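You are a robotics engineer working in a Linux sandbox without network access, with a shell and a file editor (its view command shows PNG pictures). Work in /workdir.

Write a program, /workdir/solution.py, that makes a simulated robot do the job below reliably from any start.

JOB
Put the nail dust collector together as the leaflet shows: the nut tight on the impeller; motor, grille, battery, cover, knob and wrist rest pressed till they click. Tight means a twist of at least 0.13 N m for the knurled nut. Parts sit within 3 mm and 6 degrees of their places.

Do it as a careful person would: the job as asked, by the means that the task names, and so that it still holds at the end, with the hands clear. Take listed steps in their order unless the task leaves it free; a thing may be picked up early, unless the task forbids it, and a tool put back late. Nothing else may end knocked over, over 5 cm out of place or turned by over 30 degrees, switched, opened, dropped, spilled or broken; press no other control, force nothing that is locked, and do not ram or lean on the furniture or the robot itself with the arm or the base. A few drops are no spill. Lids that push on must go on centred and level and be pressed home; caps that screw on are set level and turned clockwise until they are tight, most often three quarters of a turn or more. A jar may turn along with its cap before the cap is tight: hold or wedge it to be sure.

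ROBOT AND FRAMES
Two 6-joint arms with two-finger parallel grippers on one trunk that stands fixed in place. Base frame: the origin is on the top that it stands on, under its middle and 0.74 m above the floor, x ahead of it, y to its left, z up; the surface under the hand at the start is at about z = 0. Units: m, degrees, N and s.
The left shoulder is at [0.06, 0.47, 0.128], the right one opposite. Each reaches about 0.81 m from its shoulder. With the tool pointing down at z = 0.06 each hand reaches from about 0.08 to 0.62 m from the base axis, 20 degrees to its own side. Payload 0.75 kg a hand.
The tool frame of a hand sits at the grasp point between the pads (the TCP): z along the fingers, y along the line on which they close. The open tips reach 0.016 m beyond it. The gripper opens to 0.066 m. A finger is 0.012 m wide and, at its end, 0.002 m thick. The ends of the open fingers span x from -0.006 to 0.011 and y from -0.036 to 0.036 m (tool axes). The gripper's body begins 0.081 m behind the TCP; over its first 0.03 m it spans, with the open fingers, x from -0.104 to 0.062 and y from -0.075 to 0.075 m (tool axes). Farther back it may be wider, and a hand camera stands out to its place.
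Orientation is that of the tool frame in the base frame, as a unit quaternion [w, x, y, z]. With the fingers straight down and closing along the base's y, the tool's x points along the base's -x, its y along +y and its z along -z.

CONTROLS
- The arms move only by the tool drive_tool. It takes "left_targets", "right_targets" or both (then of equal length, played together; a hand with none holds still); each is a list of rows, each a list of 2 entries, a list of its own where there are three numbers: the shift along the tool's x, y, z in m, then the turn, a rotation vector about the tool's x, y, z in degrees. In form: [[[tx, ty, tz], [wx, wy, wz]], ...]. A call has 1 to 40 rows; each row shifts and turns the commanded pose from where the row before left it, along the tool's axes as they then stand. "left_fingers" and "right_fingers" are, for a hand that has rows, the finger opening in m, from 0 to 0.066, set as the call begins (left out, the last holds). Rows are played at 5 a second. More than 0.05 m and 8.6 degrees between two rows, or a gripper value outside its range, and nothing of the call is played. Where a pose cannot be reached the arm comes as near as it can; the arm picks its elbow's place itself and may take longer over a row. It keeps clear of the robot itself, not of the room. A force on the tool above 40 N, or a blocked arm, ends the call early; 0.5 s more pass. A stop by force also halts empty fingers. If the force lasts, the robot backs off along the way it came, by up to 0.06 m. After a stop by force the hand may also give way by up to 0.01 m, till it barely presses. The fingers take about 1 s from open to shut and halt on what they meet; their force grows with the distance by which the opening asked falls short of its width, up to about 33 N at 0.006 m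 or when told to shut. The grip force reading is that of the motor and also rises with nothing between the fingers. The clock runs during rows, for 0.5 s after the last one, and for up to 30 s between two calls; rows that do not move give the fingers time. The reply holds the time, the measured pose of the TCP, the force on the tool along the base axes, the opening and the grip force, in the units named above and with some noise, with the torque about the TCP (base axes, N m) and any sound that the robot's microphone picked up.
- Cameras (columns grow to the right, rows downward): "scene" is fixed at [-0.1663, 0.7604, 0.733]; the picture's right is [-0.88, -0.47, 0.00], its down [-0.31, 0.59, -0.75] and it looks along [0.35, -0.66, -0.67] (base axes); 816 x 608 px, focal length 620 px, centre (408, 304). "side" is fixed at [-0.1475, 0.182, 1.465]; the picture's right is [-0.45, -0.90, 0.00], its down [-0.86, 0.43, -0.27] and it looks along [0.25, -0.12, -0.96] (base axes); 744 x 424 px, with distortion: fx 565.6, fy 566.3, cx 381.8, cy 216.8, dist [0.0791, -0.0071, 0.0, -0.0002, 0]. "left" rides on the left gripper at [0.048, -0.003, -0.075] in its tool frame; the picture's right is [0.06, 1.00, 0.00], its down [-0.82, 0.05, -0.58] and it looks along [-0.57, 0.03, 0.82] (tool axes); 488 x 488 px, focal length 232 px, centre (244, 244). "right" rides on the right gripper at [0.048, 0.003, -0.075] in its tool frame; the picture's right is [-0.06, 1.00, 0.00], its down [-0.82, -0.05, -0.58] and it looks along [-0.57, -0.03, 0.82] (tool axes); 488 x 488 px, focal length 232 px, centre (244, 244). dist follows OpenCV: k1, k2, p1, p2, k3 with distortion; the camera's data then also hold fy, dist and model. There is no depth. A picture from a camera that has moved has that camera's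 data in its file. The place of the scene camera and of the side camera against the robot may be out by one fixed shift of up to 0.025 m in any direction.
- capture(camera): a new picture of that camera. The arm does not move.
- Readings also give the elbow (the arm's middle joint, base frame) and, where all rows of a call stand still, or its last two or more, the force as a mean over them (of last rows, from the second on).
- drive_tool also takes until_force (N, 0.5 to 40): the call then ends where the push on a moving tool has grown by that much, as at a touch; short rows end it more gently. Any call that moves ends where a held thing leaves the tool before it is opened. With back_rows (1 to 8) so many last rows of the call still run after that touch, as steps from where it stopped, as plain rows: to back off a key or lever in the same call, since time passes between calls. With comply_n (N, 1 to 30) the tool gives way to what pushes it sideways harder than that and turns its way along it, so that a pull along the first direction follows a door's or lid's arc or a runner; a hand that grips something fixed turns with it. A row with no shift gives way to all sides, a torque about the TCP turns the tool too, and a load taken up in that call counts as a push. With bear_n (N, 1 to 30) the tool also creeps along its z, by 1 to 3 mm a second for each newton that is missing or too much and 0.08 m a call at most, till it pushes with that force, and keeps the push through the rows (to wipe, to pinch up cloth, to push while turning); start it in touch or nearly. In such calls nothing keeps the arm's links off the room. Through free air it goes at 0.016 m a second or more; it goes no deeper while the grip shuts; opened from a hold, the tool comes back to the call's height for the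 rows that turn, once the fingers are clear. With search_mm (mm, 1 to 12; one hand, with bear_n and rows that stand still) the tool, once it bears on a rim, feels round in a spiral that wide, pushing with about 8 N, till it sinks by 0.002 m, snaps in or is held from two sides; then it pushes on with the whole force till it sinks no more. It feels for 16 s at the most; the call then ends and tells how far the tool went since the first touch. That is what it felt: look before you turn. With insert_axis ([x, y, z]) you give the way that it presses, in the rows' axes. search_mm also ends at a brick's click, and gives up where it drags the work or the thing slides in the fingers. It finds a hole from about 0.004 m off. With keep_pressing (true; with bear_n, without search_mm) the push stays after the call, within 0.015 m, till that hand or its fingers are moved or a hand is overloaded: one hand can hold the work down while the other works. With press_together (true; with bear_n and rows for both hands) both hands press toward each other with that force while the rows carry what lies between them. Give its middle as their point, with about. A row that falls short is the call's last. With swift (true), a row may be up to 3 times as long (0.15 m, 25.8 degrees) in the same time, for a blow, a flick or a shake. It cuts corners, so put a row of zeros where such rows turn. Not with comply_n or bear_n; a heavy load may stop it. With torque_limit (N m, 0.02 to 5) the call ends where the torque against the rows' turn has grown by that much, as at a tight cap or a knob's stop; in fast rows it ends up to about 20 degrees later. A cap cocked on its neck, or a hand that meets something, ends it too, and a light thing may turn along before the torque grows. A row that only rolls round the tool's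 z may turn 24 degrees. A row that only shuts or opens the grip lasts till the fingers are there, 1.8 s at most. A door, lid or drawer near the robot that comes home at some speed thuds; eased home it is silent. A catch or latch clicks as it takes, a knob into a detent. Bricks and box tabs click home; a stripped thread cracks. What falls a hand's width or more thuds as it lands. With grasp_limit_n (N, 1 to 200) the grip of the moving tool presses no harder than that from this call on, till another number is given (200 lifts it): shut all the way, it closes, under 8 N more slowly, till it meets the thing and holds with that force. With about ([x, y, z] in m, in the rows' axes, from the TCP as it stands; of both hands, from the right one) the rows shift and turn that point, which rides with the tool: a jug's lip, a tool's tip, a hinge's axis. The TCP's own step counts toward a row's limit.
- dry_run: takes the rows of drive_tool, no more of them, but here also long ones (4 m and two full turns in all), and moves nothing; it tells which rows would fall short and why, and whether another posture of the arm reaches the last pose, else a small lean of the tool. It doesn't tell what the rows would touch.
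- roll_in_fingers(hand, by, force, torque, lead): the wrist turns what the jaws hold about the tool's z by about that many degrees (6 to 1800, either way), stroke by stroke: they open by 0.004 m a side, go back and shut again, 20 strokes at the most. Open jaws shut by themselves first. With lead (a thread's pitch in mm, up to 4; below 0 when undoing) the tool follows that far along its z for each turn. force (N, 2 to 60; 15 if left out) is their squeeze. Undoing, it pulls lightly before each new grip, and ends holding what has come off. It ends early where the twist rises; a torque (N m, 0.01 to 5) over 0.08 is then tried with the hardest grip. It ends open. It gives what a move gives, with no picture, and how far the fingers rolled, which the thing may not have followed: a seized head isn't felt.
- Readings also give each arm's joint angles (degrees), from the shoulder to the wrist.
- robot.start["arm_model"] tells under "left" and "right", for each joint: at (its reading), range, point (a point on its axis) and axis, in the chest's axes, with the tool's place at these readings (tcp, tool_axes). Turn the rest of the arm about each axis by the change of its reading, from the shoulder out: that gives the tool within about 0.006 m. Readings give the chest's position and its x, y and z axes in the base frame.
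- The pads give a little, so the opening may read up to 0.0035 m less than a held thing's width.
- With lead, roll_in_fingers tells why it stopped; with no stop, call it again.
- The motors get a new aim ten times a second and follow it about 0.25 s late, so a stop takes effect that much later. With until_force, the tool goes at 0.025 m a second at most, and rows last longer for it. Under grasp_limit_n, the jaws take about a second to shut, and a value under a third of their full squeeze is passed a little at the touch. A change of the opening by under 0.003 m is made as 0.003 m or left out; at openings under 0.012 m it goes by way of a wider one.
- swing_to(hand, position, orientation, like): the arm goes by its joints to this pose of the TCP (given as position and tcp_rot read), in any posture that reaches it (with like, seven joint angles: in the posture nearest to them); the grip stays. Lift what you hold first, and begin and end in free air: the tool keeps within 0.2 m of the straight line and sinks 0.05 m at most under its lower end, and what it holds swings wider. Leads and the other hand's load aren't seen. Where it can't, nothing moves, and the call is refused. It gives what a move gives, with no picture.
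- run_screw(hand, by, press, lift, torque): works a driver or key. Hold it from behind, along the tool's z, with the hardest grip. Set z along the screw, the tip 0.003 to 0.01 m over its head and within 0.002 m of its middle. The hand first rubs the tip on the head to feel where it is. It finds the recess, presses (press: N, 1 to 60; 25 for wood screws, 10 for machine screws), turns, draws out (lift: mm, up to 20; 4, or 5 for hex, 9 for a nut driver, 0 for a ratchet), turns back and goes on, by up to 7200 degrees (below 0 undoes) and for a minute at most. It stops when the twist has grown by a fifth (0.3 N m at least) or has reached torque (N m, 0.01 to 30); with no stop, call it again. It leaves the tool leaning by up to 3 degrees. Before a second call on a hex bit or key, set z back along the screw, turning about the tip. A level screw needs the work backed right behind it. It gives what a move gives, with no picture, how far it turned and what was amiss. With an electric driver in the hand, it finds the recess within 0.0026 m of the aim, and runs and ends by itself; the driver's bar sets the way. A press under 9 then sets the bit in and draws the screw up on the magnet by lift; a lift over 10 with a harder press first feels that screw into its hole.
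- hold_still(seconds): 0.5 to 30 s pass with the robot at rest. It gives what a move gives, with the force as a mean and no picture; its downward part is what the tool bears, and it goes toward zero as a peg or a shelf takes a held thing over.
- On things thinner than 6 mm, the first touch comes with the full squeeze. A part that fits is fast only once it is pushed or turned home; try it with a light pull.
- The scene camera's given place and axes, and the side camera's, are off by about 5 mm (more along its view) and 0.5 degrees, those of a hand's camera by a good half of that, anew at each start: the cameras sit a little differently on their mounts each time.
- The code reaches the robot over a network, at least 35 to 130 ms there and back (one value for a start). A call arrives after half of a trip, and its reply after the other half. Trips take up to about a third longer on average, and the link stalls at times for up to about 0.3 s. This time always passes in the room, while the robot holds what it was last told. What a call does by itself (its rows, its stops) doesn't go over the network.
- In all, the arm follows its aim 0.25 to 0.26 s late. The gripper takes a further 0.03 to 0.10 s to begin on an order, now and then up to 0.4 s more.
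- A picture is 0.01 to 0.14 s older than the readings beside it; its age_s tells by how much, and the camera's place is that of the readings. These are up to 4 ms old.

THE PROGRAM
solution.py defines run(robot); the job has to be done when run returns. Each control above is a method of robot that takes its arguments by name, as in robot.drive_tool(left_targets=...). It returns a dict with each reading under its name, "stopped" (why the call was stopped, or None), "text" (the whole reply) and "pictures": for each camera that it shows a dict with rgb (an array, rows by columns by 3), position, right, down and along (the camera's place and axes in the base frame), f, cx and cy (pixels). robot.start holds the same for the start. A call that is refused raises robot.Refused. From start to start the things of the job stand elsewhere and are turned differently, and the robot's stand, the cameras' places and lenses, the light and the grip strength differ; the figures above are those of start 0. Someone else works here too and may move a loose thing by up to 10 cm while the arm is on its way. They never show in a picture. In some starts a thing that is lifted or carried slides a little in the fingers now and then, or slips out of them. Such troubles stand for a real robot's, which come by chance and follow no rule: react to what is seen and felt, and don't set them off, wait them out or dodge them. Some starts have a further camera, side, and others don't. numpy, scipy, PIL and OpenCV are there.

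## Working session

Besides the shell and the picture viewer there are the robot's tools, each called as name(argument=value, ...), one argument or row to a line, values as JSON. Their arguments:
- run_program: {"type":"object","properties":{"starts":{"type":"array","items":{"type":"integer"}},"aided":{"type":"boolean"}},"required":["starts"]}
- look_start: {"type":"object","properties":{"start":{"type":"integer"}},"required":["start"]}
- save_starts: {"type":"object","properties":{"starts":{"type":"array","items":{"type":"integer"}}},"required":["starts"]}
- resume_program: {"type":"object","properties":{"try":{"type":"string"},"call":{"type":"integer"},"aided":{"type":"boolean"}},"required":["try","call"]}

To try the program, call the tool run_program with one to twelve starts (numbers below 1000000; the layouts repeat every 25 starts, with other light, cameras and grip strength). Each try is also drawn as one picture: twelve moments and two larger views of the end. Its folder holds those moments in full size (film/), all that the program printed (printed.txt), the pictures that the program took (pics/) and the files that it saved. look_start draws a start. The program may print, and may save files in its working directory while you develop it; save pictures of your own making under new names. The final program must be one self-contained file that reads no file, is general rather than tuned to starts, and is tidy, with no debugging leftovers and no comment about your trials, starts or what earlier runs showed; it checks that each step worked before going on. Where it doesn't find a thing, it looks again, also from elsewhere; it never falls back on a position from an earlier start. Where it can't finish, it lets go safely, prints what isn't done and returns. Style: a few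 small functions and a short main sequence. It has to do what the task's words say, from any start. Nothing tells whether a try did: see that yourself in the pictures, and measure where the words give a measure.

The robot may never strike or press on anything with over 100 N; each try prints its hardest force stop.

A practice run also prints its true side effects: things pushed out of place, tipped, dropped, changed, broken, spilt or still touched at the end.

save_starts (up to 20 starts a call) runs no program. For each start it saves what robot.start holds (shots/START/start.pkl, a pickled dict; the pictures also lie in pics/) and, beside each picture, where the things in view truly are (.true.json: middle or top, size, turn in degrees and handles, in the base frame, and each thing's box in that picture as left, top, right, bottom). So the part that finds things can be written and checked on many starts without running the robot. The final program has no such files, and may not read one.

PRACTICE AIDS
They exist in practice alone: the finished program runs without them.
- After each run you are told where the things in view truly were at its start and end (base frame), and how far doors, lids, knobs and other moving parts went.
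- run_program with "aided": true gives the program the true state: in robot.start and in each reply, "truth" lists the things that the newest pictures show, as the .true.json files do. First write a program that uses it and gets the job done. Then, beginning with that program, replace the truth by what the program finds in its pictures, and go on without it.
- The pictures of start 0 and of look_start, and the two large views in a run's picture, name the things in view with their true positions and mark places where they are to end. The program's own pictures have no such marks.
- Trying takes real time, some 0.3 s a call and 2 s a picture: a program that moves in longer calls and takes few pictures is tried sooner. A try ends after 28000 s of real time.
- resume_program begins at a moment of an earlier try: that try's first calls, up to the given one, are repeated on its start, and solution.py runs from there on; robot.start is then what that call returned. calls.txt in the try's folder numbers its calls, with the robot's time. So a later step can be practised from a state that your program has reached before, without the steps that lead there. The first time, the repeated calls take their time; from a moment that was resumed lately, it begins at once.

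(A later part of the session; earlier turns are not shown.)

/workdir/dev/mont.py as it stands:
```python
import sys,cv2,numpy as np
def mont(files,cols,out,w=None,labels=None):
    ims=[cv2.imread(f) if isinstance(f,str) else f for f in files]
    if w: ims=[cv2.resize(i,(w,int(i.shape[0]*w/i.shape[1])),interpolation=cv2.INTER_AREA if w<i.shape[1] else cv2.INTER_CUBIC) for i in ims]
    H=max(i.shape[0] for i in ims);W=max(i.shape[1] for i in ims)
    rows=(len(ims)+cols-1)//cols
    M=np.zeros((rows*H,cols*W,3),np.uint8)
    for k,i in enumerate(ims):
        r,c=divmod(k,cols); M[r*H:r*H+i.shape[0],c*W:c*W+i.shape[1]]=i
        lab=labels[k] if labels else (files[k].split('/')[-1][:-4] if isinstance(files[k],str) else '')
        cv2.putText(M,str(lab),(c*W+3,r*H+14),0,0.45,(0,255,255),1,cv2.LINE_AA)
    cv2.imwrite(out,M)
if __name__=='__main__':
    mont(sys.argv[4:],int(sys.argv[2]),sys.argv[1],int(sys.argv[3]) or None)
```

```bash
cd /workdir; cat src/g_plan.py src/h_work.py dev/x6.py dev/hook.py dev/mk.sh dev/rs.sh; cat dev/resume.txt
```

```text
# ---------------------------------------------------------------- planning

Plan = namedtuple("Plan", "cost arm grip goal")
NO_PLAN = Plan(np.inf, None, None, None)
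PLAY, HOVER = 10, 90
TILTS = (0, -12, 12, -24, 24, -36)
RIGHTING = [(0, -64, 14), (0, -79, 29), (0, -90, 40), (180, 49, 14), (180, 64, 29), (180, 77, 40)]


def upright(place):
    return place[2, 2] > 0.9


def turns(period):
    return [at(yaw=yaw) for yaw in np.arange(0, 360, period or 15)]


def cheapest(plans):
    return min(plans, key=lambda plan: plan.cost, default=NO_PLAN)


def grip_on(thing, tips):
    """The pose of a thing in the tool, from the pose of the fingertips on it; the nut is held on the wrist's axis."""
    return inv(tips @ DOWN @ at(-0.5 if thing.name == "nut" else -2.5, 0, -15.5))


class Planner:
    """Chooses the arm, the grip and the way for one thing."""

    def __init__(self, bench, thing):
        self.bench, self.thing, self.strains = bench, thing, {}

    def strain(self, arm, place, grip):
        """How awkward it is to hold the thing at this place and over it; infinite if it can't be done."""
        tool = place @ inv(grip)
        key = (arm.side, *np.round(tool[:3].ravel() + 0.0003, 2))
        if key not in self.strains:
            self.strains[key] = np.inf
            tools = [at(z=z) @ tool for z in np.linspace(0, CARRY - place[2, 3], 5)]
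            q = arm.posture(tool)
            if q is not None and all(arm.posture(above) is not None for above in (tools[-1], tool @ at(z=-HOVER))):
                balls = hand_points(self.thing.width + PLAY)
                gaps = self.bench.clearance(tools + [tool @ at(z=-HOVER)], balls, self.thing.name)
                if gaps.min() > 0.5:
                    squeeze = max(0, 3 - gaps[:, balls[:, 3] > 6].min() / 5) ** 2
                    stretch = max(0, norm(apply(tool, -200 * Z) - arm.pivots[1]) - 530) / 60
                    self.strains[key] = squeeze + stretch + (q[5] / 2) ** 2 + q[3] ** 2
        return self.strains[key]

    def best(self, start, goals, grips, extra):
        picks = [(extra + self.strain(arm, start, grip), arm, grip) for arm in self.bench.arms for grip in grips]
        return cheapest(Plan(cost + self.strain(arm, goal, grip), arm, grip, goal)
                        for cost, arm, grip in picks if cost < np.inf for goal in goals)

    def carry(self, start, goal, period=30, tilts=TILTS):
        """The best plan from the start to the goal, where the thing may be turned by this period."""
        thing, plan = self.thing, NO_PLAN
        goals = [goal @ spin for spin in turns(period)]
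        for tilt in tilts:
            if abs(tilt) / 12 < plan.cost:
                tips = at(z=thing.grip + 5 * abs(np.sin(tilt * DEG)))
                grips = [grip_on(thing, tips @ spin @ turn(Y, tilt)) for spin in turns(0 if thing.round else 180)]
                plan = cheapest([plan, self.best(start, goals, grips, abs(tilt) / 12)])
        return plan

    def seat(self, start):
        thing = self.thing
        goal = level(self.bench.housing.place) @ thing.seat
        return self.carry(start, goal, thing.lies[-1].period, (0,) if thing.name == "nut" else TILTS)

    def tip(self, start, spot, ways):
        """The best plan to take a thing that lies on its side to the spot, leaning in one of these ways."""
        plans = []
        for yaw, tilt, lean in ways:
            foot = -apply(turn(Y, lean), self.thing.shape.edges[:, :3])[:, 2].min()
            goals = [spot @ spin @ at(z=foot) @ turn(Y, lean) for spin in turns(30)]
            grip = grip_on(self.thing, at(z=5, yaw=yaw) @ turn(Y, tilt) @ at(z=-7))
            plans.append(self.best(start, goals, [grip], lean / 15))
        return cheapest(plans)

    def right(self, start, spot):
        return self.tip(start, spot, RIGHTING)

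    def shift(self, start, spot):
        return self.tip(start, spot, [(yaw, tilt + side, 94) for yaw, side in ((0, -94), (180, 94)) for tilt in (0, -20, 20)])

    def free_spots(self):
        """Clear places on the table, those on the thing's way to the housing first."""
        spots = np.array([(x, y, 8) for x in range(-60, 440, 25) for y in range(-450, 451, 25)], float)
        room = self.bench.clearance([pose(spot) for spot in spots], np.zeros((1, 4)), self.thing.name)[:, 0]
        way = norm(spots - self.thing.place[:3, 3], axis=1) + 0.7 * norm(spots - self.bench.housing.place[:3, 3], axis=1)
        order = np.argsort(way - 3 * np.minimum(room, 80))
        return [at(*spots[k, :2]) for k in order if room[k] > self.thing.shape.radius + 25]

    def via(self, first, then):
        """The best plan of the first kind to a free spot from which there is one of the second kind."""
        start, plans = self.thing.place, []
        if first(start, level(start)).cost < np.inf:
            for spot in self.free_spots():
                plan = first(start, spot)
                if plan.cost < np.inf and (onward := then(plan.goal).cost) < np.inf:
                    plans.append(plan._replace(cost=plan.cost + onward + 0.1 * len(plans)))
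                if len(plans) == 5:
                    break
        return cheapest(plans)

    def next_leg(self):
        """The next plan on the thing's way, and whether it ends at its seat."""
        start = self.thing.place
        if upright(start):
            plan = self.seat(start)
            if plan.cost < np.inf:
                return plan, True
        plan = self.via(self.carry if upright(start) else self.right, lambda goal: self.seat(level(goal)))
        if plan.cost == np.inf and not upright(start):
            plan = self.via(self.shift, lambda goal: self.right(goal, level(goal)))
        if plan.cost == np.inf:
            raise Failure("no hand can get at it")
        return plan, False


# ---------------------------------------------------------------- handling

ORDER = "motor impeller nut filter grille battery cover knob rest".split()


def measure(bench, thing, view, slack):
    """Corrects the place of a thing on the table from a picture; tells whether it is there."""
    lie = thing.lies[-1 if upright(thing.place) else 0]
    frame = level(thing.place @ inv(lie.pose))
    place, match = fit(view, thing.shape, frame, slack, lie.pose, bench.obstacles(thing.name))
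    note("measure", name=thing.name, place=place, prior=thing.place, match=match)
    if match > 0.45:
        thing.place = at(z=(place @ inv(lie.pose))[2, 3]) @ level(place @ inv(lie.pose)) @ lie.pose
    return match > 0.45


def search(bench, thing):
    """Looks for a thing that is not where it was."""
    for shift in range(3):
        views = [view for arm in bench.arms for view in bench.scan(arm, shift)]
        bench.take_stock(views)
        if thing.place is not None:
            return
    raise Failure("it is nowhere to be seen")


def approach(bench, thing):
    """Brings a hand over the thing; gives the plan for it and whether that ends at its seat."""
    for _ in range(5):
        if thing.place is None:
            search(bench, thing)
        plan, last = Planner(bench, thing).next_leg()
        for other in bench.arms:
            if other is not plan.arm:
                bench.park(other)
        bench.travel(plan.arm, plan.arm.posture(thing.place @ inv(plan.grip) @ at(z=-HOVER)), OPEN)
        view = plan.arm.look()
        if measure(bench, thing, view, spread((4, 4, 2), (0.5, 0.5, 4))):
            return plan, last
        found = locate([view], thing, (thing.place[:2, 3], (140, 140)), bench.obstacles(thing.name))
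        thing.place = found.place if found.sure > 0.12 else None
    raise Failure("it does not stay where it is seen")


def watch_load(arm, view):
    """Checks that the hand still holds its load and learns how that lies in it."""
    frame = view.tool @ at(2.5, 0, 12)
    place, match = fit(view, arm.load.shape, frame, spread((1.5, 0.4, 1.5), (0.6, 1.5, 1.5)), inv(frame) @ view.tool @ arm.grip)
    note("load", name=arm.load.name, grip=inv(view.tool) @ place, prior=arm.grip, match=match, opening=arm.opening)
    if arm.opening < arm.load.width - 6:
        arm.load = None
        raise Failure("it slipped out of the fingers")
    if match > 0.4:
        arm.grip = inv(view.tool) @ place


def watch_housing(bench, arm, view, seat):
    """Measures the housing's pose as it seems from this hand."""
    housing, centre = bench.housing, at(*seat[:2, 3], 60)
    others = bench.obstacles("housing", "leaflet", arm.load and arm.load.name)[1:]
    others += [(arm.load.shape, view.tool @ arm.grip)] if arm.load else []
    place, match = fit(view, housing.shape, level(housing.place) @ centre, spread(2.5, (0.7, 0.7, 1.5)), inv(centre), others, 0.1)
    note("housing", place=place, prior=housing.place, match=match)
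    if match < 0.45:
        raise Failure("the housing is not where it was")
    housing.place = place


def pick(bench, thing, plan):
    arm, top = plan.arm, apply(thing.place, thing.shape.edges[:, :3])[:, 2].max()
    tool = thing.place @ inv(plan.grip)
    back = (top + 9 - apply(tool, 15.5 * Z)[2]) / -tool[2, 2]
    arm.straight(tool @ at(z=-back), opening=thing.width + PLAY)
    if not measure(bench, thing, arm.look(), spread(2, (0.5, 0.5, 2))):
        arm.straight(tool @ at(z=-HOVER))
        raise Failure("it has been moved")
    tool = thing.place @ inv(plan.grip)
    arm.settle(tool @ at(z=-back), 1.0)
    arm.straight(tool, 8)
    arm.grip = inv(arm.tool) @ thing.place
    note("pick", name=thing.name, err=gap(arm.tool, tool), tool=arm.tool)
    arm.fingers(0)
    arm.load = thing
    arm.grip = at(y=-apply(arm.grip, thing.grip * Z)[1]) @ arm.grip
    watch_load(arm, arm.look())
    arm.straight(at(z=CARRY) @ tool, 20)
    watch_load(arm, arm.look())


def carry(bench, plan):
    arm = plan.arm
    bench.travel(arm, arm.posture(at(z=CARRY - plan.goal[2, 3]) @ plan.goal @ inv(plan.grip)))


def let_go(arm, way=Z):
    arm.fingers(arm.load.width + PLAY)
    arm.load = None


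def set_down(bench, thing, plan):
    arm = plan.arm
    watch_load(arm, arm.look())
    foot = apply(plan.goal, thing.shape.edges[:, :3])[:, 2].min()
    arm.straight(at(z=20 - foot) @ plan.goal @ inv(arm.grip), 20)
    arm.straight(at(z=-1 - foot) @ plan.goal @ inv(arm.grip), 8, learn=0)
    note("down", name=thing.name, place=arm.tool @ arm.grip)
    arm.look()
    let_go(arm)
    arm.look()
    thing.place = level(plan.goal) if plan.goal[2, 2] > 0.5 else plan.goal
    arm.straight(arm.tool @ at(z=-HOVER), 20)
SKIP = []
def say(tag, arm, goal):
    e = gap(arm.tool @ arm.grip, goal); r = arm.reply
    extra = [l.replace('; the commanded pose is now the measured one', ' [reset]')[:120] for l in r['text'].split('\n') if not l.startswith(('time', 'left', 'right', 'chest', 'stops so')) and l]
    print(tag, f"t={r['time']:.0f}", e[:3].round(1), (e[3:] / DEG).round(1), 'F', arm.force, f'o={arm.opening:.1f}', *extra)
def down(arm): return (arm.tool[:3, :3].T @ -Z).tolist()
def true(name):
    for t in [l[2] for l in LOG if l[0] == 'capture'][-1].get('truth', []):
        if t['name'].split()[-1].replace('pack', 'battery') in name: print('  TRUE', t['name'], t['centre'], t['yaw'], t['tilt'], t['foot_top_z'])
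def screw(bench, arm, goal):
    for stroke in range(5):
        arm.fingers(32); q = arm.q.copy(); way = np.sign(arm.levers(np.eye(4))[5, 5]) * -1
        start = -way * 140 * DEG
        arm.follow([q] + [np.r_[q[:5], r] for r in np.linspace(q[5], start, 18)[1:]], 0)
        arm.fingers(0); say('grip', arm, goal); q = arm.q.copy()
        for k in range(7):
            ok = arm.follow([np.r_[arm.q[:5], r] for r in arm.q[5] + way * DEG * np.arange(8, 41, 8)], 0, torque_limit=0.25)
            print('  ', (arm.q[5] / DEG).round(), 'lag', ((arm.aim - arm.q)[5] / DEG).round(1), 'tz', arm.reply[arm.side + '_wrist_torque'][2], 'F', arm.force, gap(arm.tool @ arm.grip, goal)[:3].round(1), arm.reply['stopped'] or '', 'heard' in arm.reply['text'] and arm.reply['text'].split('heard')[1][:20] or '')
            if not ok: break
        arm.look(); true('nut motor impeller')
        if not ok: break
def insert(bench, thing, plan, seat=None):
    arm = plan.arm
    def watch():
        view = arm.look(); watch_load(arm, view)
        try: watch_housing(bench, arm, view, seat)
        except Failure: print('no housing')
    if seat is None:
        seat = inv(level(bench.housing.place)) @ plan.goal
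        watch()
        entry = lambda: bench.housing.place @ seat @ at(z=thing.entry)
        arm.settle(entry(), 1.5, arm.grip, 10); watch()
        n = ncalls(); ok = arm.settle(entry(), 0.5, arm.grip, 4); say(f'settled {ok} {ncalls()-n}', arm, entry()); watch(); say('seen', arm, entry())
        arm.settle(entry(), 0.5, arm.grip, 4)
        checkpoint(bench, 'over ' + thing.name, seat=seat)
    goal = bench.housing.place @ seat
    height = lambda: (arm.tool @ arm.grip)[2, 3] - goal[2, 3]
    if not SKIP.pop() if SKIP else True: lower(bench, thing, arm, goal, height, seat)
    finish(bench, thing, arm, goal, seat)
def lower(bench, thing, arm, goal, height, seat):
    say('start', arm, goal)
    arm.dip(height() - thing.entry + 7); say('dip', arm, goal)
    if height() > thing.entry - 2.5:
        arm.dip(8); say('dip2', arm, goal)
    if height() > thing.entry - 2.5:
        arm.drive([STILL] * 10, bear_n=6, search_mm=3, insert_axis=down(arm)); say('search', arm, goal)
    here = arm.tool; F = dict(impeller=8, nut=3, filter=4).get(thing.name, 30)
    arm.straight(at(z=-height() - (3 if thing.name != 'nut' else 0)) @ here, 6, learn=0); say('home', arm, goal)
    if F > 5 and 'heard' not in arm.reply['text']:
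        arm.drive([STILL] * 15, bear_n=F, insert_axis=down(arm)); say('bear', arm, goal)
        arm.drive([[(np.array(down(arm)) * 0.003).tolist(), [0, 0, 0]]], until_force=0.5); say('reset', arm, goal)
    arm.look(); note('pressed', name=thing.name); true(thing.name)
    checkpoint(bench, 'in ' + thing.name, seat=seat)
def finish(bench, thing, arm, goal, seat):
    if thing.name == 'nut': screw(bench, arm, goal)
    let_go(arm); arm.look(); note('released', name=thing.name)
    g = at(z=30) @ arm.tool; arm.straight(g); print('retreat err', gap(arm.tool, g)[:3]); arm.straight(at(z=CARRY + 25 - arm.tool[2, 3]) @ arm.tool, 20)
    bench.fitted[thing.name] = seat
    arm.fingers(OPEN); view = arm.look(); watch_housing(bench, arm, view, seat); note('after', name=thing.name); true(thing.name + ' housing')
def run(robot):
    bench = start_bench(robot)
    for arm in bench.arms:
        if arm.load: SKIP.append(bench.tag.startswith('in ')); insert(bench, arm.load, Plan(0, arm, None, None), bench.kw['seat'])
    for name in ORDER:
        thing = bench.things[name]
        while name not in bench.fitted:
            checkpoint(bench, name)
            plan, last = approach(bench, thing); print(name, plan.arm.side, round(plan.cost, 1), last)
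            try: pick(bench, thing, plan)
            except Failure as e: print(e); continue
            carry(bench, plan)
            (insert if last else set_down)(bench, thing, plan)


# ======== development wrapper (not part of the final program)
import pickle, os, time as _time, traceback
np.set_printoptions(precision=2, suppress=True, linewidth=170)
LOG = []
class Logged:
    def __init__(s, robot):
        s._r = robot; s.start = robot.start; s.Refused = robot.Refused; LOG.append(('start', {}, robot.start))
    def __getattr__(s, name):
        def call(**kw):
            r = getattr(s._r, name)(**kw); LOG.append((name, kw, r)); return r
        return call
def note(tag, **kw): LOG.append(('note', dict(tag=tag, **kw), None))
_run = run
def run(robot):
    t = _time.process_time()
    try: _run(Logged(robot))
    except Exception: print(*[l[:110] for l in traceback.format_exc().split('\n') if 'File' in l][1:], traceback.format_exc().split('\n')[-2], sep='\n')
    finally:
        pickle.dump(LOG, open('log.pkl', 'wb')); print('calls', sum(l[0] != 'note' for l in LOG) - 1, 'cpu', round(_time.process_time() - t))
def ncalls(): return BASE[0] + sum(l[0] != 'note' for l in LOG) - 1
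BASE, MARKS, FIRST = [0], [], [None]
def checkpoint(b, tag, **kw):
    last = [l[2] for l in LOG if l[2] and 'time' in l[2]][-1]
    arms = [{**{k: getattr(a, k) for k in ('mount', 'offset', 'bias', 'aim', 'q', 'hue', 'grip', 'opening', 'force', 'reply')}, 'load': a.load and a.load.name} for a in b.arms]
    MARKS.append(pickle.loads(pickle.dumps(dict(tag=tag, call=ncalls(), time=last['time'], arms=arms, places={k: t.place for k, t in b.things.items()}, fitted=b.fitted, kw=kw))))
    pickle.dump((FIRST[0] or LOG[0][2], MARKS), open('marks.pkl', 'wb')); open('marks.txt', 'a').write(f"{ncalls()} {tag}\n")
def start_bench(robot):
    if os.path.exists('/workdir/dev/resume.txt') and robot.start.get('time', 1) != 0:
        name, call = open('/workdir/dev/resume.txt').read().split()
        first, marks = pickle.load(open(f'/workdir/runs/{name}/marks.pkl', 'rb')); m = [m for m in marks if m['call'] == int(call)][-1]
        FIRST[0] = first; BASE[0] = int(call); keep = robot.start; robot.start = first; b = Bench(robot); robot.start = keep
        LOG[0] = ('start', {}, first); LOG.append(('note', dict(tag='resume', mark=m), None))
        for a, d in zip(b.arms, m['arms']): a.__dict__.update(d); a.load = d['load'] and b.things[d['load']]
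        for k, p in m['places'].items(): b.things[k].place = p
        b.fitted = m['fitted']; b.kw = m['kw']; b.tag = m['tag']; return b
    b = Bench(robot); b.get_bearings(); note('cal', o=[a.offset for a in b.arms], m=[a.mount for a in b.arms], H=b.housing.place); return b
#!/bin/bash
# usage: mk.sh file... : builds solution.py from src + extra + hook
cd /workdir; cat "$@" dev/hook.py > solution.py; python -c "import ast;ast.parse(open('solution.py').read())"; wc -l solution.py
#!/bin/bash
echo "$1 $2" > /workdir/dev/resume.txt
013_start0 216
```

```bash
cd /workdir; cat dev/off.py dev/sh.py dev/t9.py; ls runs/013_start0; cat runs/013_start0/marks.txt; tail -30 runs/013_start0/printed.txt
```

```text
import sys,pickle,time,glob,os;sys.path.insert(0,'/workdir/dev')
exec(''.join(open(f).read() for f in sorted(glob.glob('/workdir/src/[a-y]_*.py'))))
np.set_printoptions(precision=2,suppress=True,linewidth=170)
from mont import mont
class Stub:
    Refused=Exception
def loadrun(name):
    L=pickle.load(open(glob.glob(f'/workdir/runs/{name}/log.pkl')[-1],'rb'));r=Stub();r.start=L[0][2]
    arms={s:Arm(r,s) for s in('left','right')};views=[]
    if 'pictures' in r.start and r.start['left_width']>.06:
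        for a in arms.values():a.mount=fit_mount(View(a,r.start['pictures'][a.side]))[0]
    n=0
    for k,(name,kw,rep) in enumerate(L[1:],1):
        if name!='note':n+=1
        if name=='capture':
            a=arms[kw['camera']];p=rep['pictures'][a.side];v=View(a,p);v.call=n;v.tag=L[k+1][1].get('tag') if k+1<len(L) else None;v.truth=rep.get('truth');views.append(v)
        elif rep and 'left_position' in rep:
            for a in arms.values():a.read(rep)
    return L,arms,views
def truth(n):
    out={}
    import json
    for f in glob.glob(f'/workdir/shots/{n%25}/pics/*.true.json'):
        for t in json.load(open(f))['things']:out[t['name'].split()[-1].replace('pack','battery')]=(np.array(t['centre'])*1e3,t['yaw'])
    return out
def bgr(v):return np.uint8(v.rgb[...,::-1]).copy()
def draw(v,items,z=2,crop=None,others=()):
    im=cv2.resize(bgr(v),None,fx=z,fy=z,interpolation=cv2.INTER_CUBIC);U=[]
    for shape,T in items:
        S=v.visible(shape,T,others)
        if not len(S):continue
        u=v.project(apply(inv(v.camera)@T,S[:,:3]));U.append(u)
        for p in u:cv2.circle(im,tuple(np.round(((p+.5)*z-.5)*8).astype(int)),9,(0,0,255),-1,cv2.LINE_AA,3)
    if crop and U:
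        u=np.vstack(U);h=int(max(crop,(u.max(0)-u.min(0)).max()/2+8));h=min(h,244);m=np.clip(((u.min(0)+u.max(0))/2).astype(int),h,488-h);im=im[(m[1]-h)*z:(m[1]+h)*z,(m[0]-h)*z:(m[0]+h)*z]
    return im
def load007(n):
    L,arms,V=loadrun(f'007_start{n}');o,H=pickle.load(open('/workdir/dev/cal007.pkl','rb'))[n]
    for s,a in arms.items():a.offset=o[s]
    return arms,V,H
N007=(0,1,3,4,7,14,17,20,21,23)
def ba(build,p0,free,items,rounds=(4,3,2,2),show=True):
    """items: [view,frame,body,slack,others]; frame is the prior mean"""
    p=dict(p0);xs=[np.zeros(6) if len(it)<6 else it[5] for it in items];nf=len(free)
    for reach in rounds:
        sh=build(**p);A=np.eye(nf)*.05;b=np.zeros(nf);blocks=[];ms=[]
        for it,x in zip(items,xs):
            v,F,B,slack,oth=it[:5];place=F@twist(x)@B;eye=apply(inv(place),v.camera[:3,3]);S=sh.outline(eye)
            vis=v.visible(sh,place,oth);idx=np.array([np.flatnonzero((S==r).all(1))[0] for r in vis],int)
            if len(idx)<12:blocks.append(None);continue
            C=inv(v.camera)@F;e,n,w=v.edges(moved(C@twist(x)@B,S[idx]),reach,2.)
            f=lambda S,x:((v.project(apply(C@twist(x)@B,S[idx,:3]))-e)*n).sum(1)
            r=f(S,x);cols=[]
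            for k in free:
                for h in(1e-4,-1e-4):
                    S2=build(**{**p,k:p[k]+h}).outline(eye)
                    if len(S2)==len(S):break
                cols.append((f(S2,x)-r)/h)
            Jp=np.array(cols).T;Jx=np.array([(f(S,x+np.eye(6)[i]*1e-5)-r)/1e-5 for i in range(6)]).T
            W=w/((.3+.15*reach**1.3)**2+(2*r)**2);Hxx=Jx.T*W@Jx+np.diag(slack**-2.);Hpx=Jp.T*W@Jx;gx=Jx.T*W@r+x/slack**2;Hi=inv(Hxx)
            A+=Jp.T*W@Jp-Hpx@Hi@Hpx.T;b+=Jp.T*W@r-Hpx@Hi@gx;blocks.append((Hi,Hpx,gx));ms.append(np.mean(np.sqrt(w)*np.exp(-(r/.9)**2)))
        d=-np.linalg.solve(A,b)*1.3;p.update({k:p[k]+x for k,x in zip(free,d)})
        xs=[x if bl is None else x-1.3*bl[0]@(bl[2]+bl[1].T@d/1.3) for x,bl in zip(xs,blocks)]
    if show:print(len(items),' '.join(f'{k}={p[k]:.2f}({s:.2f})' for k,s in zip(free,np.sqrt(np.diag(inv(A))))),'match',np.percentile(ms,[10,50,90]))
    return p,[it[1]@twist(x)@it[2] for it,x in zip(items,xs)]
def replay(name):
    """views with notes attached, calibrated arms"""
    L,arms,V=loadrun(name);c=[l[1] for l in L if l[0]=='note' and l[1]['tag'] in('cal','resume')]
    base=0
    if c and c[0]['tag']=='cal':
        for a,o,m in zip(arms.values(),c[0]['o'],c[0]['m']):a.offset=o;a.mount=m
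    elif c:
        base=c[0]['mark']['call']
        for a,d in zip(arms.values(),c[0]['mark']['arms']):a.offset=d['offset'];a.mount=d['mount'];a.hue=d['hue']
    it=iter(V);v=None;nm=''
    for n,kw,rep in L[1:]:
        if n=='capture':v=next(it);v.notes={};v.call+=base;v.name=nm
        elif n=='note' and v is not None:
            v.notes[kw['tag']]=kw;nm=v.name=kw.get('name',nm)
    for v in V:v.free=v.mask()
    return L,arms,V
KIT={t.name:t for t in kit()}
def show(v,z=1,crop=None):
    it=[];n=v.notes;lab=f'{v.call} {v.name}'
    if 'measure' in n:it.append((KIT[v.name].shape,n['measure']['place']));lab+=f" m{n['measure']['match']:.2f}"
    if 'load' in n:it.append((KIT[v.name].shape,v.tool@n['load']['grip']));lab+=f" l{n['load']['match']:.2f}"
    im=draw(v,it,z,crop if 'housing' not in n else None)
    if 'housing' in n:
        S=v.visible(KIT['housing'].shape,n['housing']['place'],it);lab+=f" h{n['housing']['match']:.2f}"
        for p in v.project(apply(inv(v.camera)@n['housing']['place'],S[:,:3])):cv2.circle(im,tuple(np.round(((p+.5)*z-.5)*8).astype(int)),9,(255,0,255),-1,cv2.LINE_AA,3)
    return im,lab+' '+' '.join(k for k in n if k not in('measure','load','housing'))
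def sheet(V,cols=4,w=400,out='/workdir/dev/m.png',z=2,crop=None):
    r=[show(v,z,crop) for v in V];mont([x[0] for x in r],cols,out,w,[x[1] for x in r])
exec(open('/workdir/dev/off.py').read())
L,arms,V=replay(sys.argv[1]);lo,hi=int(sys.argv[2]),int(sys.argv[3]);V=[v for v in V if lo<=v.call<=hi]
cols=int(sys.argv[4]) if len(sys.argv)>4 else 4
sheet(V,cols,1500//cols,crop=int(sys.argv[5]) if len(sys.argv)>5 else None);print(len(V))
exec(open('/workdir/dev/off.py').read())
def mkbench(n):
    r=Stub();r.start=pickle.load(open(f'/workdir/shots/{n}/start.pkl','rb'));b=Bench(r);T=truth(n)
    for k,t in b.things.items():
        c,yaw=T[k]
        if k=='housing':t.place=at(c[0],c[1],0,yaw+90)
        elif k=='leaflet':t.place=at(c[0],c[1],0,yaw+90)@at(-96)
        elif k=='motor':t.place=at(c[0],c[1],0,yaw+MY)@at(-8)@t.lies[0].pose
        elif k in('battery','cover'):t.place=at(c[0],c[1],0,yaw+90)
        else:t.place=at(c[0],c[1],0,yaw)
    return b
MY=0
def desc(p,start):
    if p.cost==np.inf:return 'NONE'
    t=start@inv(p.grip);g=p.goal@inv(p.grip)
    return f"{p.arm.side[0]}{p.cost:.1f}/t{np.degrees(np.arccos(min(1,-g[2,2]))):.0f}"
if __name__=='__main__':
  for n in map(int,sys.argv[1:]):
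    b=mkbench(n);out=[];t0=time.time()
    for name in 'motor impeller nut filter grille battery cover knob rest'.split():
        t=b.things[name];s=name[:3]+':'
        for k in range(3):
            try:p,fin=Planner(b,t).next_leg()
            except Failure:s+='NONE';break
            s+=desc(p,t.place)
            if fin:break
            s+=f'>({p.goal[0,3]:.0f},{p.goal[1,3]:.0f})';t.place=level(p.goal) if p.goal[2,2]>.5 else p.goal
        out.append(s);b.fitted[name]=t.seat
    print(n,' '.join(out),f'{time.time()-t0:.0f}s',flush=True)
calls.txt
film
film.png
log.pkl
marks.pkl
marks.txt
pics
printed.txt
solution.py
168 nut
212 over nut
215 in nut
nut right 2.7 True
settled False 12 t=442 [-0.5  0.3 -3.6] [-0.3  0.1  0.1] F [-1.1  0.2  1.2] o=22.4
seen t=442 [-0.5  0.1 -3.7] [-0.2  0.1  0.2] F [-1.1  0.2  1.2] o=22.4
start t=468 [ -0.9  -1.5 -12.9] [-0.3 -0.2 -0.4] F [-1.  -0.9  0. ] o=22.4
dip t=470 [-0.5 -0.1 -3.7] [ 0.6 -0.5 -0.4] F [-0.9 -2.7  2.6] o=22.4
home t=472 [-0.7 -0.7 -3.6] [ 0.5 -0.5 -0.4] F [-1.3 -1.6  8.1] o=22.4
  TRUE knurled nut [0.24, -0.02, 0.048] -135.0 0 [0.043, 0.052]
  File "solution.py", line 1186, in run
  File "solution.py", line 1169, in insert
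  File "solution.py", line 1132, in screw
  File "solution.py", line 376, in follow
  File "solution.py", line 364, in play
  File "solution.py", line 364, in <genexpr>
  File "solution.py", line 352, in drive
  File "solution.py", line 1198, in call
Refused: row 1 steps farther than a row can; nothing moved
calls 48 cpu 3
```

```bash
cd /workdir; dev/rs.sh 013_start0 215; dev/mk.sh src/[a-h]*.py dev/x6.py
```

```text
1235 solution.py
```

resume_program(
  try="013_start0",
  call=215,
  aided=true,
)

```text
start 0: the program ran to its end; ended at 1137 s after 363 calls; force stops 0; side effects: none; picture: runs/014_start0/film.png
truly, at the start (base frame, m): fan impeller middle [0.333, 0.19, 0.006], turned -176.0 degrees; pleated filter middle [0.137, 0.173, 0.013], turned -84.0 degrees; fan motor middle [0.18, -0.3, 0.015], turned -82.0 degrees; knurled nut middle [0.128, -0.285, 0.005], turned -142.0 degrees; intake grille middle [0.265, 0.444, 0.009], turned 43.0 degrees; battery pack middle [0.273, -0.235, 0.021], turned 82.0 degrees; battery cover middle [0.222, -0.394, 0.008], turned -48.0 degrees; fan knob middle [0.059, -0.129, 0.008], turned 172.0 degrees; wrist rest middle [0.368, -0.378, 0.013], turned -95.0 degrees; dust collector housing middle [0.26, -0.05, 0.041], turned -90.0 degrees; dust collector leaflet middle [0.591, -0.064, 0.133], turned -93.0 degrees
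truly, at the end (base frame, m): fan impeller middle [0.239, -0.019, 0.031], turned 152.0 degrees; pleated filter middle [0.239, -0.019, 0.062], turned -90.0 degrees; knurled nut middle [0.239, -0.019, 0.045], turned -139.0 degrees; intake grille middle [0.239, -0.019, 0.072], turned 0.0 degrees; battery pack middle [0.257, -0.12, 0.061], turned 90.0 degrees; battery cover middle [0.257, -0.12, 0.078], turned -90.0 degrees; fan knob middle [0.19, -0.12, 0.078], turned 162.0 degrees; wrist rest middle [0.368, -0.378, 0.013], turned -95.0 degrees; dust collector housing middle [0.259, -0.049, 0.041], turned -90.0 degrees; dust collector leaflet middle [0.591, -0.064, 0.133], turned -93.0 degrees
] o=37.6
home t=795 [-0.9 -0.2 -1.8] [ 0.   0.3 -0.1] F [ 0.  -0.5  9.7] o=37.6
bear t=799 [-1.9 -0.8  2.7] [-0.6  0.7 -0.2] F [-4.7 -7.8 32.6] o=37.6 heard: snap
reset t=800 [-2.1 -0.6  2.5] [-0.6  0.7 -0.1] F [-1.9 -2.8 -1.6] o=37.6 stopped in row 1 (right hand): the force on the tool changed by as much as was asked; the commanded pose now lies on the
  TRUE battery pack [0.257, -0.12, 0.061] 90.0 0 [0.04, 0.082]
retreat err [0.41 0.65 1.34]
  TRUE battery pack [0.257, -0.12, 0.061] 90.0 0 [0.04, 0.082]
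  TRUE dust collector housing [0.259, -0.049, 0.041] -90.0 0 [0.0, 0.081]
cover right 0.3 True
settled True 9 t=852 [ 0.  -0.4 -3.5] [-0.5  0.7  0.1] F [0.8 3.4 0.3] o=44.4
seen t=852 [ 0.1 -0.3 -3.4] [-0.6  1.1  0. ] F [0.8 3.4 0.3] o=44.4
start t=852 [  0.1  -0.3 -16.4] [-0.6  1.1  0. ] F [0.8 3.4 0.3] o=44.4
dip t=853 [ 0.4  0.4 -6.9] [ 0.6  0.5 -0.1] F [0.1 0.1 1.6] o=44.4
home t=855 [-0.2 -0.7 -1.7] [ 0.1  0.7 -0.1] F [-1.2 -0.2 11.1] o=44.4
bear t=859 [ 0.1 -0.6 -0.3] [-0.5  1.2 -0.3] F [-4.8 -9.  32.8] o=44.4 heard: snap
reset t=860 [ 0.  -0.4 -0.5] [-0.5  1.2 -0.2] F [-2.1 -2.1 -1.4] o=44.4 stopped in row 1 (right hand): the force on the tool changed by as much as was asked; the commanded pose now lies on the
  TRUE battery cover [0.257, -0.12, 0.078] -90.0 0 [0.07, 0.086]
retreat err [1.11 2.19 3.93]
  TRUE battery cover [0.257, -0.12, 0.078] -90.0 0 [0.07, 0.086]
  TRUE dust collector housing [0.259, -0.049, 0.041] -90.0 0 [0.0, 0.081]
knob right 0.0 True
settled True 3 t=904 [ 0.3 -0.5 -4.7] [-0.6 -0.1  0. ] F [0.5 1.6 0.7] o=22.4
seen t=904 [ 0.5 -2.1 -6.5] [0.7 0.2 0. ] F [0.5 1.6 0.7] o=22.4
start t=907 [ -0.4  -0.4 -14.1] [-0.6  0.3  0.1] F [-0.6 -0.5  2.5] o=22.4
dip t=909 [ 0.  -1.  -5.3] [ 0.6 -0.3  0.2] F [-1.1 -2.3 -0.6] o=22.4
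home t=911 [-0.3 -2.  -3.2] [ 0.2 -0.2  0.1] F [-1.1 -1.5 14.7] o=22.4
bear t=914 [-1.  -3.3  2.3] [-0.8  0.2  0.2] F [-2.3 -7.  32.2] o=22.4 heard: snap
reset t=915 [-1.1 -3.3  2.2] [-0.8  0.2  0.2] F [0.7 1.8 2. ] o=22.4 stopped in row 1 (right hand): the force on the tool changed by as much as was asked; the commanded pose now lies on the
  TRUE fan knob [0.19, -0.12, 0.078] 162.0 1 [0.07, 0.086]
retreat err [0.49 1.52 3.03]
  TRUE fan knob [0.19, -0.12, 0.078] 162.0 0 [0.07, 0.086]
  TRUE dust collector housing [0.259, -0.049, 0.041] -90.0 0 [0.0, 0.081]
  File "solution.py", line 1193, in run
  File "solution.py", line 1056, in approach
<run_path>.Failure: it does not stay where it is seen
calls 363 cpu 57
```

```bash
cd /workdir; cat runs/014_start0/printed.txt | cut -c1-200; cat runs/014_start0/marks.txt
```

```text
grip t=480 [-3.3 -2.6  0.2] [  -0.1    0.5 -142.4] F [-2.9 -4.3  0.1] o=22.2
   -100.0 lag 0.2 tz 0.11 F [-0.8 -1.6  1.4] [-4.1 -0.2  0.3]  
   -61.0 lag 0.3 tz 0.14 F [-1.9 -5.1  1.4] [-3.2  1.9  0.3]  
   -21.0 lag 0.1 tz 0.07 F [-1.7 -2.7  1.9] [-0.9  2.7  0.1]  
   18.0 lag 0.4 tz 0.1 F [-2.3 -1.6 -0.1] [1.6 2.3 0.2]  
   58.0 lag 0.1 tz 0.07 F [-2.5 -2.6 -0.9] [ 2.8  0.6 -0. ]  
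   98.0 lag -0.2 tz 0.03 F [-0.3  0.7 -0.1] [ 2.8 -2.  -0.2]  
   138.0 lag 0.2 tz 0.07 F [-1.  -2.2  0. ] [ 1.1 -3.6  0.1]  
  TRUE fan impeller [0.24, -0.02, 0.032] 154.0 1 [0.025, 0.04]
  TRUE fan motor [0.24, -0.02, 0.028] 89.0 1 [0.008, 0.049]
  TRUE knurled nut [0.24, -0.02, 0.048] -57.0 1 [0.043, 0.053]
grip t=502 [-2.8 -4.1 -0.8] [  -1.2   -0.2 -142. ] F [ 0.1 -0.3  1.1] o=22.4
   -100.0 lag 0.3 tz 0.12 F [-0.1  0.8  2.4] [-4.5 -1.6 -0.5]  
   -61.0 lag 0.1 tz 0.12 F [-2.4 -6.1  0.3] [-3.6  0.8 -0.6]  
   -21.0 lag 0.1 tz 0.13 F [-1.3 -2.6  0.7] [-1.9  2.1 -0.9]  
   18.0 lag 0.4 tz 0.15 F [-2.  -3.9  0.1] [ 0.3  2.  -0.8]  
   58.0 lag 0.5 tz 0.11 F [-2.7 -3.6 -0.2] [ 1.7  0.5 -0.8]  
   97.0 lag 0.2 tz 0.09 F [-2.5 -4.1  0.6] [ 2.1 -1.3 -0.9]  
   137.0 lag 0.4 tz 0.1 F [-0.8  0.8 -0.4] [ 0.8 -3.3 -0.7]  
  TRUE fan impeller [0.24, -0.02, 0.032] 154.0 2 [0.024, 0.04]
  TRUE fan motor [0.24, -0.02, 0.028] 88.0 2 [0.008, 0.049]
  TRUE knurled nut [0.241, -0.021, 0.047] 28.0 2 [0.042, 0.052]
grip t=522 [-2.6 -1.4 -2.1] [  -1.5   -2.8 -142. ] F [-0.9 -2.5  1.2] o=22.4
   -101.0 lag 0.4 tz 0.09 F [-4.3 -8.2 -0.5] [-2.5 -0.2 -2.4]  
   -61.0 lag 0.4 tz 0.09 F [ 0.3 -1.7  2. ] [-2.   0.6 -2.7]  
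   -22.0 lag 0.4 tz 0.11 F [-1.6 -4.9 -1.5] [-0.8  1.  -2.9]  
   18.0 lag 0.5 tz 0.09 F [-3.1 -6.5 -1.3] [ 1.1  1.1 -3.2]  
   57.0 lag 0.2 tz 0.09 F [-1.6 -3.8 -1.8] [ 2.3 -0.6 -3.3]  
   97.0 lag -0.0 tz 0.07 F [-0.4 -1.8 -2.2] [ 2.1 -2.9 -3.5]  
   137.0 lag 0.3 tz 0.12 F [ 0.7  1.6 -0.3] [ 0.1 -4.7 -3.5]  
  TRUE fan impeller [0.24, -0.019, 0.033] 154.0 3 [0.024, 0.043]
  TRUE fan motor [0.241, -0.02, 0.029] 88.0 3 [0.008, 0.05]
  TRUE knurled nut [0.241, -0.019, 0.047] 115.0 3 [0.042, 0.053]
grip t=543 [-3.6 -3.9 -4.2] [  -1.7   -3.1 -142.2] F [-2.6 -5.9 -0.8] o=22.0
   -101.0 lag 0.4 tz 0.12 F [-2.4 -4.9  0.4] [-4.5 -1.9 -4.7]  
   -62.0 lag 0.6 tz 0.11 F [-5.3 -8.6 -1.1] [-4.2  0.1 -5.2]  
   -22.0 lag 0.3 tz 0.1 F [-1.9 -4.9  1.2] [-2.1  1.3 -5.2]  
   17.0 lag 0.2 tz 0.07 F [-1.7 -1.8 -1.2] [-0.1  0.7 -5.3]  
   57.0 lag 0.3 tz 0.11 F [-3.5 -6.3 -2.2] [ 1.5 -0.3 -5.6]  
   96.0 lag 0.4 tz 0.11 F [-3.5 -5.7 -2.1] [ 1.7 -2.2 -5.7]  
   136.0 lag 0.2 tz 0.09 F [-3.1 -6.7 -1.8] [ 0.4 -3.1 -5.9]  
  TRUE fan impeller [0.24, -0.021, 0.034] 155.0 4 [0.024, 0.044]
  TRUE fan motor [0.24, -0.021, 0.03] 90.0 4 [0.009, 0.052]
  TRUE knurled nut [0.241, -0.022, 0.048] -159.0 4 [0.042, 0.053]
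grip t=564 [-1.8 -5.3 -9.4] [  -2.1   -4.3 -142.3] F [-0.7 -2.4  1.4] o=0.0
   -101.0 lag 0.0 tz 0.11 F [-1.3 -1.4 -1. ] [-3.  -4.  -9.4]  
   -61.0 lag 0.4 tz 0.09 F [-2.  -5.6 -1.6] [ -2.4  -2.2 -10.1]  
   -22.0 lag 0.3 tz 0.05 F [-1.9 -5.4 -0.4] [ -1.7  -1.  -10.5]  
   18.0 lag 0.2 tz 0.08 F [-3.  -6.2 -1.3] [ -1.3  -0.9 -10.6]  
   58.0 lag 0.0 tz 0.07 F [-2.9 -7.5 -0.6] [ -0.7  -0.9 -11.6]  
   98.0 lag 0.1 tz 0.08 F [-2.9 -6.2 -1.7] [ -1.   -1.5 -12.1]  
   137.0 lag 0.3 tz 0.08 F [-1.8 -4.1  0.1] [ -2.1  -1.7 -12.1]  
  TRUE fan impeller [0.24, -0.02, 0.031] 152.0 0 [0.025, 0.037]
  TRUE fan motor [0.24, -0.02, 0.027] 89.0 0 [0.007, 0.047]
  TRUE knurled nut [0.24, -0.02, 0.045] -139.0 0 [0.04, 0.049]
retreat err [-0.46  0.89  5.9 ]
  TRUE knurled nut [0.24, -0.02, 0.045] -139.0 0 [0.04, 0.049]
  TRUE dust collector housing [0.26, -0.05, 0.041] -90.0 0 [0.0, 0.081]
filter left 0.3 True
settled True 10 t=641 [-0.4  0.4 -2.5] [-0.2 -0.5  0. ] F [-0.5 -0.3  0.1] o=16.4
seen t=641 [ 0.3 -0.5 -3.3] [-2.5 -2.5  0. ] F [-0.5 -0.3  0.1] o=16.4
start t=645 [ -0.3   0.5 -17.7] [ 0.9 -0.2  0.1] F [-0.9  0.2 -0.4] o=16.4
dip t=647 [ 0.2 -0.1 -6.9] [-0.3 -0.5  0.1] F [-3.2  6.8 -1.5] o=16.4
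home t=649 [-0.3  0.5 -3.5] [-0.2 -0.5  0. ] F [ 0.3 -0.5 12.8] o=16.4
  TRUE pleated filter [0.24, -0.021, 0.062] -90.0 1 [0.048, 0.076]
retreat err [ 0.68 -0.76  7.11]
  TRUE pleated filter [0.24, -0.02, 0.062] -90.0 0 [0.049, 0.075]
  TRUE dust collector housing [0.26, -0.05, 0.041] -90.0 0 [0.0, 0.081]
grille left 0.3 True
settled True 11 t=710 [-0.4  0.5 -5.6] [0.4 0.2 0.1] F [ 0.4 -0.5  0.3] o=32.8
seen t=710 [-0.3  0.7 -5.9] [0.4 0.2 0.2] F [ 0.4 -0.5  0.3] o=32.8
start t=710 [ -0.3   0.7 -13.9] [0.4 0.2 0.2] F [ 0.4 -0.5  0.3] o=32.8
dip t=712 [-0.3  0.1 -7.9] [-0.2  0.2  0.2] F [-1.7  5.5  5.4] o=32.8
dip2 t=714 [-0.6 -0.1 -6.9] [-0.5  0.2  0.3] F [-1.6  2.   6.4] o=33.0
search t=721 [ 0.3 -0.3 -1.8] [ 0.2 -1.6  0.4] F [ 0.  -1.1  2. ] o=33.0 the left tool went since the first touch: [0.0001, 0.0002, -0.0053] stopped in row 10 (left hand): it sank and bears again, or 
home t=722 [ 0.3 -0.3 -1.8] [ 0.5 -1.1  0.2] F [ 5.  -6.7  6.3] o=33.0
bear t=726 [-0.2  1.1  4.9] [ 2.3 -0.3  0. ] F [-1.9 10.1 33.5] o=33.2 heard: snap
reset t=727 [-0.2  1.   4.8] [ 2.3 -0.3  0. ] F [ 1.3 -2.2  1. ] o=33.2 stopped in row 1 (left hand): the force on the tool changed by as much as was asked; the commanded pose now lies on the 
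  TRUE intake grille [0.24, -0.02, 0.072] 0.0 0 [0.064, 0.081]
retreat err [ 4.95 -0.94 -0.  ]
  TRUE intake grille [0.239, -0.019, 0.072] 0.0 0 [0.064, 0.081]
  TRUE dust collector housing [0.259, -0.049, 0.041] -90.0 0 [0.0, 0.081]
battery right 0.4 True
it slipped out of the fingers
battery right 0.4 True
settled True 5 t=790 [-0.  -0.8 -2.5] [-0.5  0.4 -0.2] F [1.4 2.5 0.3] o=37.6
seen t=790 [-0.3 -0.6 -2.2] [-0.4  0.5 -0.2] F [1.4 2.5 0.3] o=37.6
start t=790 [ -0.2  -0.7 -31.2] [-0.4  0.5 -0.2] F [1.4 2.5 0.3] o=37.6
dip t=792 [ -0.4   0.3 -22.3] [ 0.5  0.1 -0.1] F [-0.5 -0.9 -0.8] o=37.6
home t=795 [-0.9 -0.2 -1.8] [ 0.   0.3 -0.1] F [ 0.  -0.5  9.7] o=37.6
bear t=799 [-1.9 -0.8  2.7] [-0.6  0.7 -0.2] F [-4.7 -7.8 32.6] o=37.6 heard: snap
reset t=800 [-2.1 -0.6  2.5] [-0.6  0.7 -0.1] F [-1.9 -2.8 -1.6] o=37.6 stopped in row 1 (right hand): the force on the tool changed by as much as was asked; the commanded pose now lies on the
  TRUE battery pack [0.257, -0.12, 0.061] 90.0 0 [0.04, 0.082]
retreat err [0.41 0.65 1.34]
  TRUE battery pack [0.257, -0.12, 0.061] 90.0 0 [0.04, 0.082]
  TRUE dust collector housing [0.259, -0.049, 0.041] -90.0 0 [0.0, 0.081]
cover right 0.3 True
settled True 9 t=852 [ 0.  -0.4 -3.5] [-0.5  0.7  0.1] F [0.8 3.4 0.3] o=44.4
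seen t=852 [ 0.1 -0.3 -3.4] [-0.6  1.1  0. ] F [0.8 3.4 0.3] o=44.4
start t=852 [  0.1  -0.3 -16.4] [-0.6  1.1  0. ] F [0.8 3.4 0.3] o=44.4
dip t=853 [ 0.4  0.4 -6.9] [ 0.6  0.5 -0.1] F [0.1 0.1 1.6] o=44.4
home t=855 [-0.2 -0.7 -1.7] [ 0.1  0.7 -0.1] F [-1.2 -0.2 11.1] o=44.4
bear t=859 [ 0.1 -0.6 -0.3] [-0.5  1.2 -0.3] F [-4.8 -9.  32.8] o=44.4 heard: snap
reset t=860 [ 0.  -0.4 -0.5] [-0.5  1.2 -0.2] F [-2.1 -2.1 -1.4] o=44.4 stopped in row 1 (right hand): the force on the tool changed by as much as was asked; the commanded pose now lies on the
  TRUE battery cover [0.257, -0.12, 0.078] -90.0 0 [0.07, 0.086]
retreat err [1.11 2.19 3.93]
  TRUE battery cover [0.257, -0.12, 0.078] -90.0 0 [0.07, 0.086]
  TRUE dust collector housing [0.259, -0.049, 0.041] -90.0 0 [0.0, 0.081]
knob right 0.0 True
settled True 3 t=904 [ 0.3 -0.5 -4.7] [-0.6 -0.1  0. ] F [0.5 1.6 0.7] o=22.4
seen t=904 [ 0.5 -2.1 -6.5] [0.7 0.2 0. ] F [0.5 1.6 0.7] o=22.4
start t=907 [ -0.4  -0.4 -14.1] [-0.6  0.3  0.1] F [-0.6 -0.5  2.5] o=22.4
dip t=909 [ 0.  -1.  -5.3] [ 0.6 -0.3  0.2] F [-1.1 -2.3 -0.6] o=22.4
home t=911 [-0.3 -2.  -3.2] [ 0.2 -0.2  0.1] F [-1.1 -1.5 14.7] o=22.4
bear t=914 [-1.  -3.3  2.3] [-0.8  0.2  0.2] F [-2.3 -7.  32.2] o=22.4 heard: snap
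reset t=915 [-1.1 -3.3  2.2] [-0.8  0.2  0.2] F [0.7 1.8 2. ] o=22.4 stopped in row 1 (right hand): the force on the tool changed by as much as was asked; the commanded pose now lies on the
  TRUE fan knob [0.19, -0.12, 0.078] 162.0 1 [0.07, 0.086]
retreat err [0.49 1.52 3.03]
  TRUE fan knob [0.19, -0.12, 0.078] 162.0 0 [0.07, 0.086]
  TRUE dust collector housing [0.259, -0.049, 0.041] -90.0 0 [0.0, 0.081]
  File "solution.py", line 1193, in run
  File "solution.py", line 1056, in approach
<run_path>.Failure: it does not stay where it is seen
calls 363 cpu 57
276 filter
305 over filter
308 in filter
314 grille
340 over grille
347 in grille
353 battery
364 battery
385 over battery
390 in battery
396 cover
420 over cover
425 in cover
431 knob
453 over knob
458 in knob
464 rest
```

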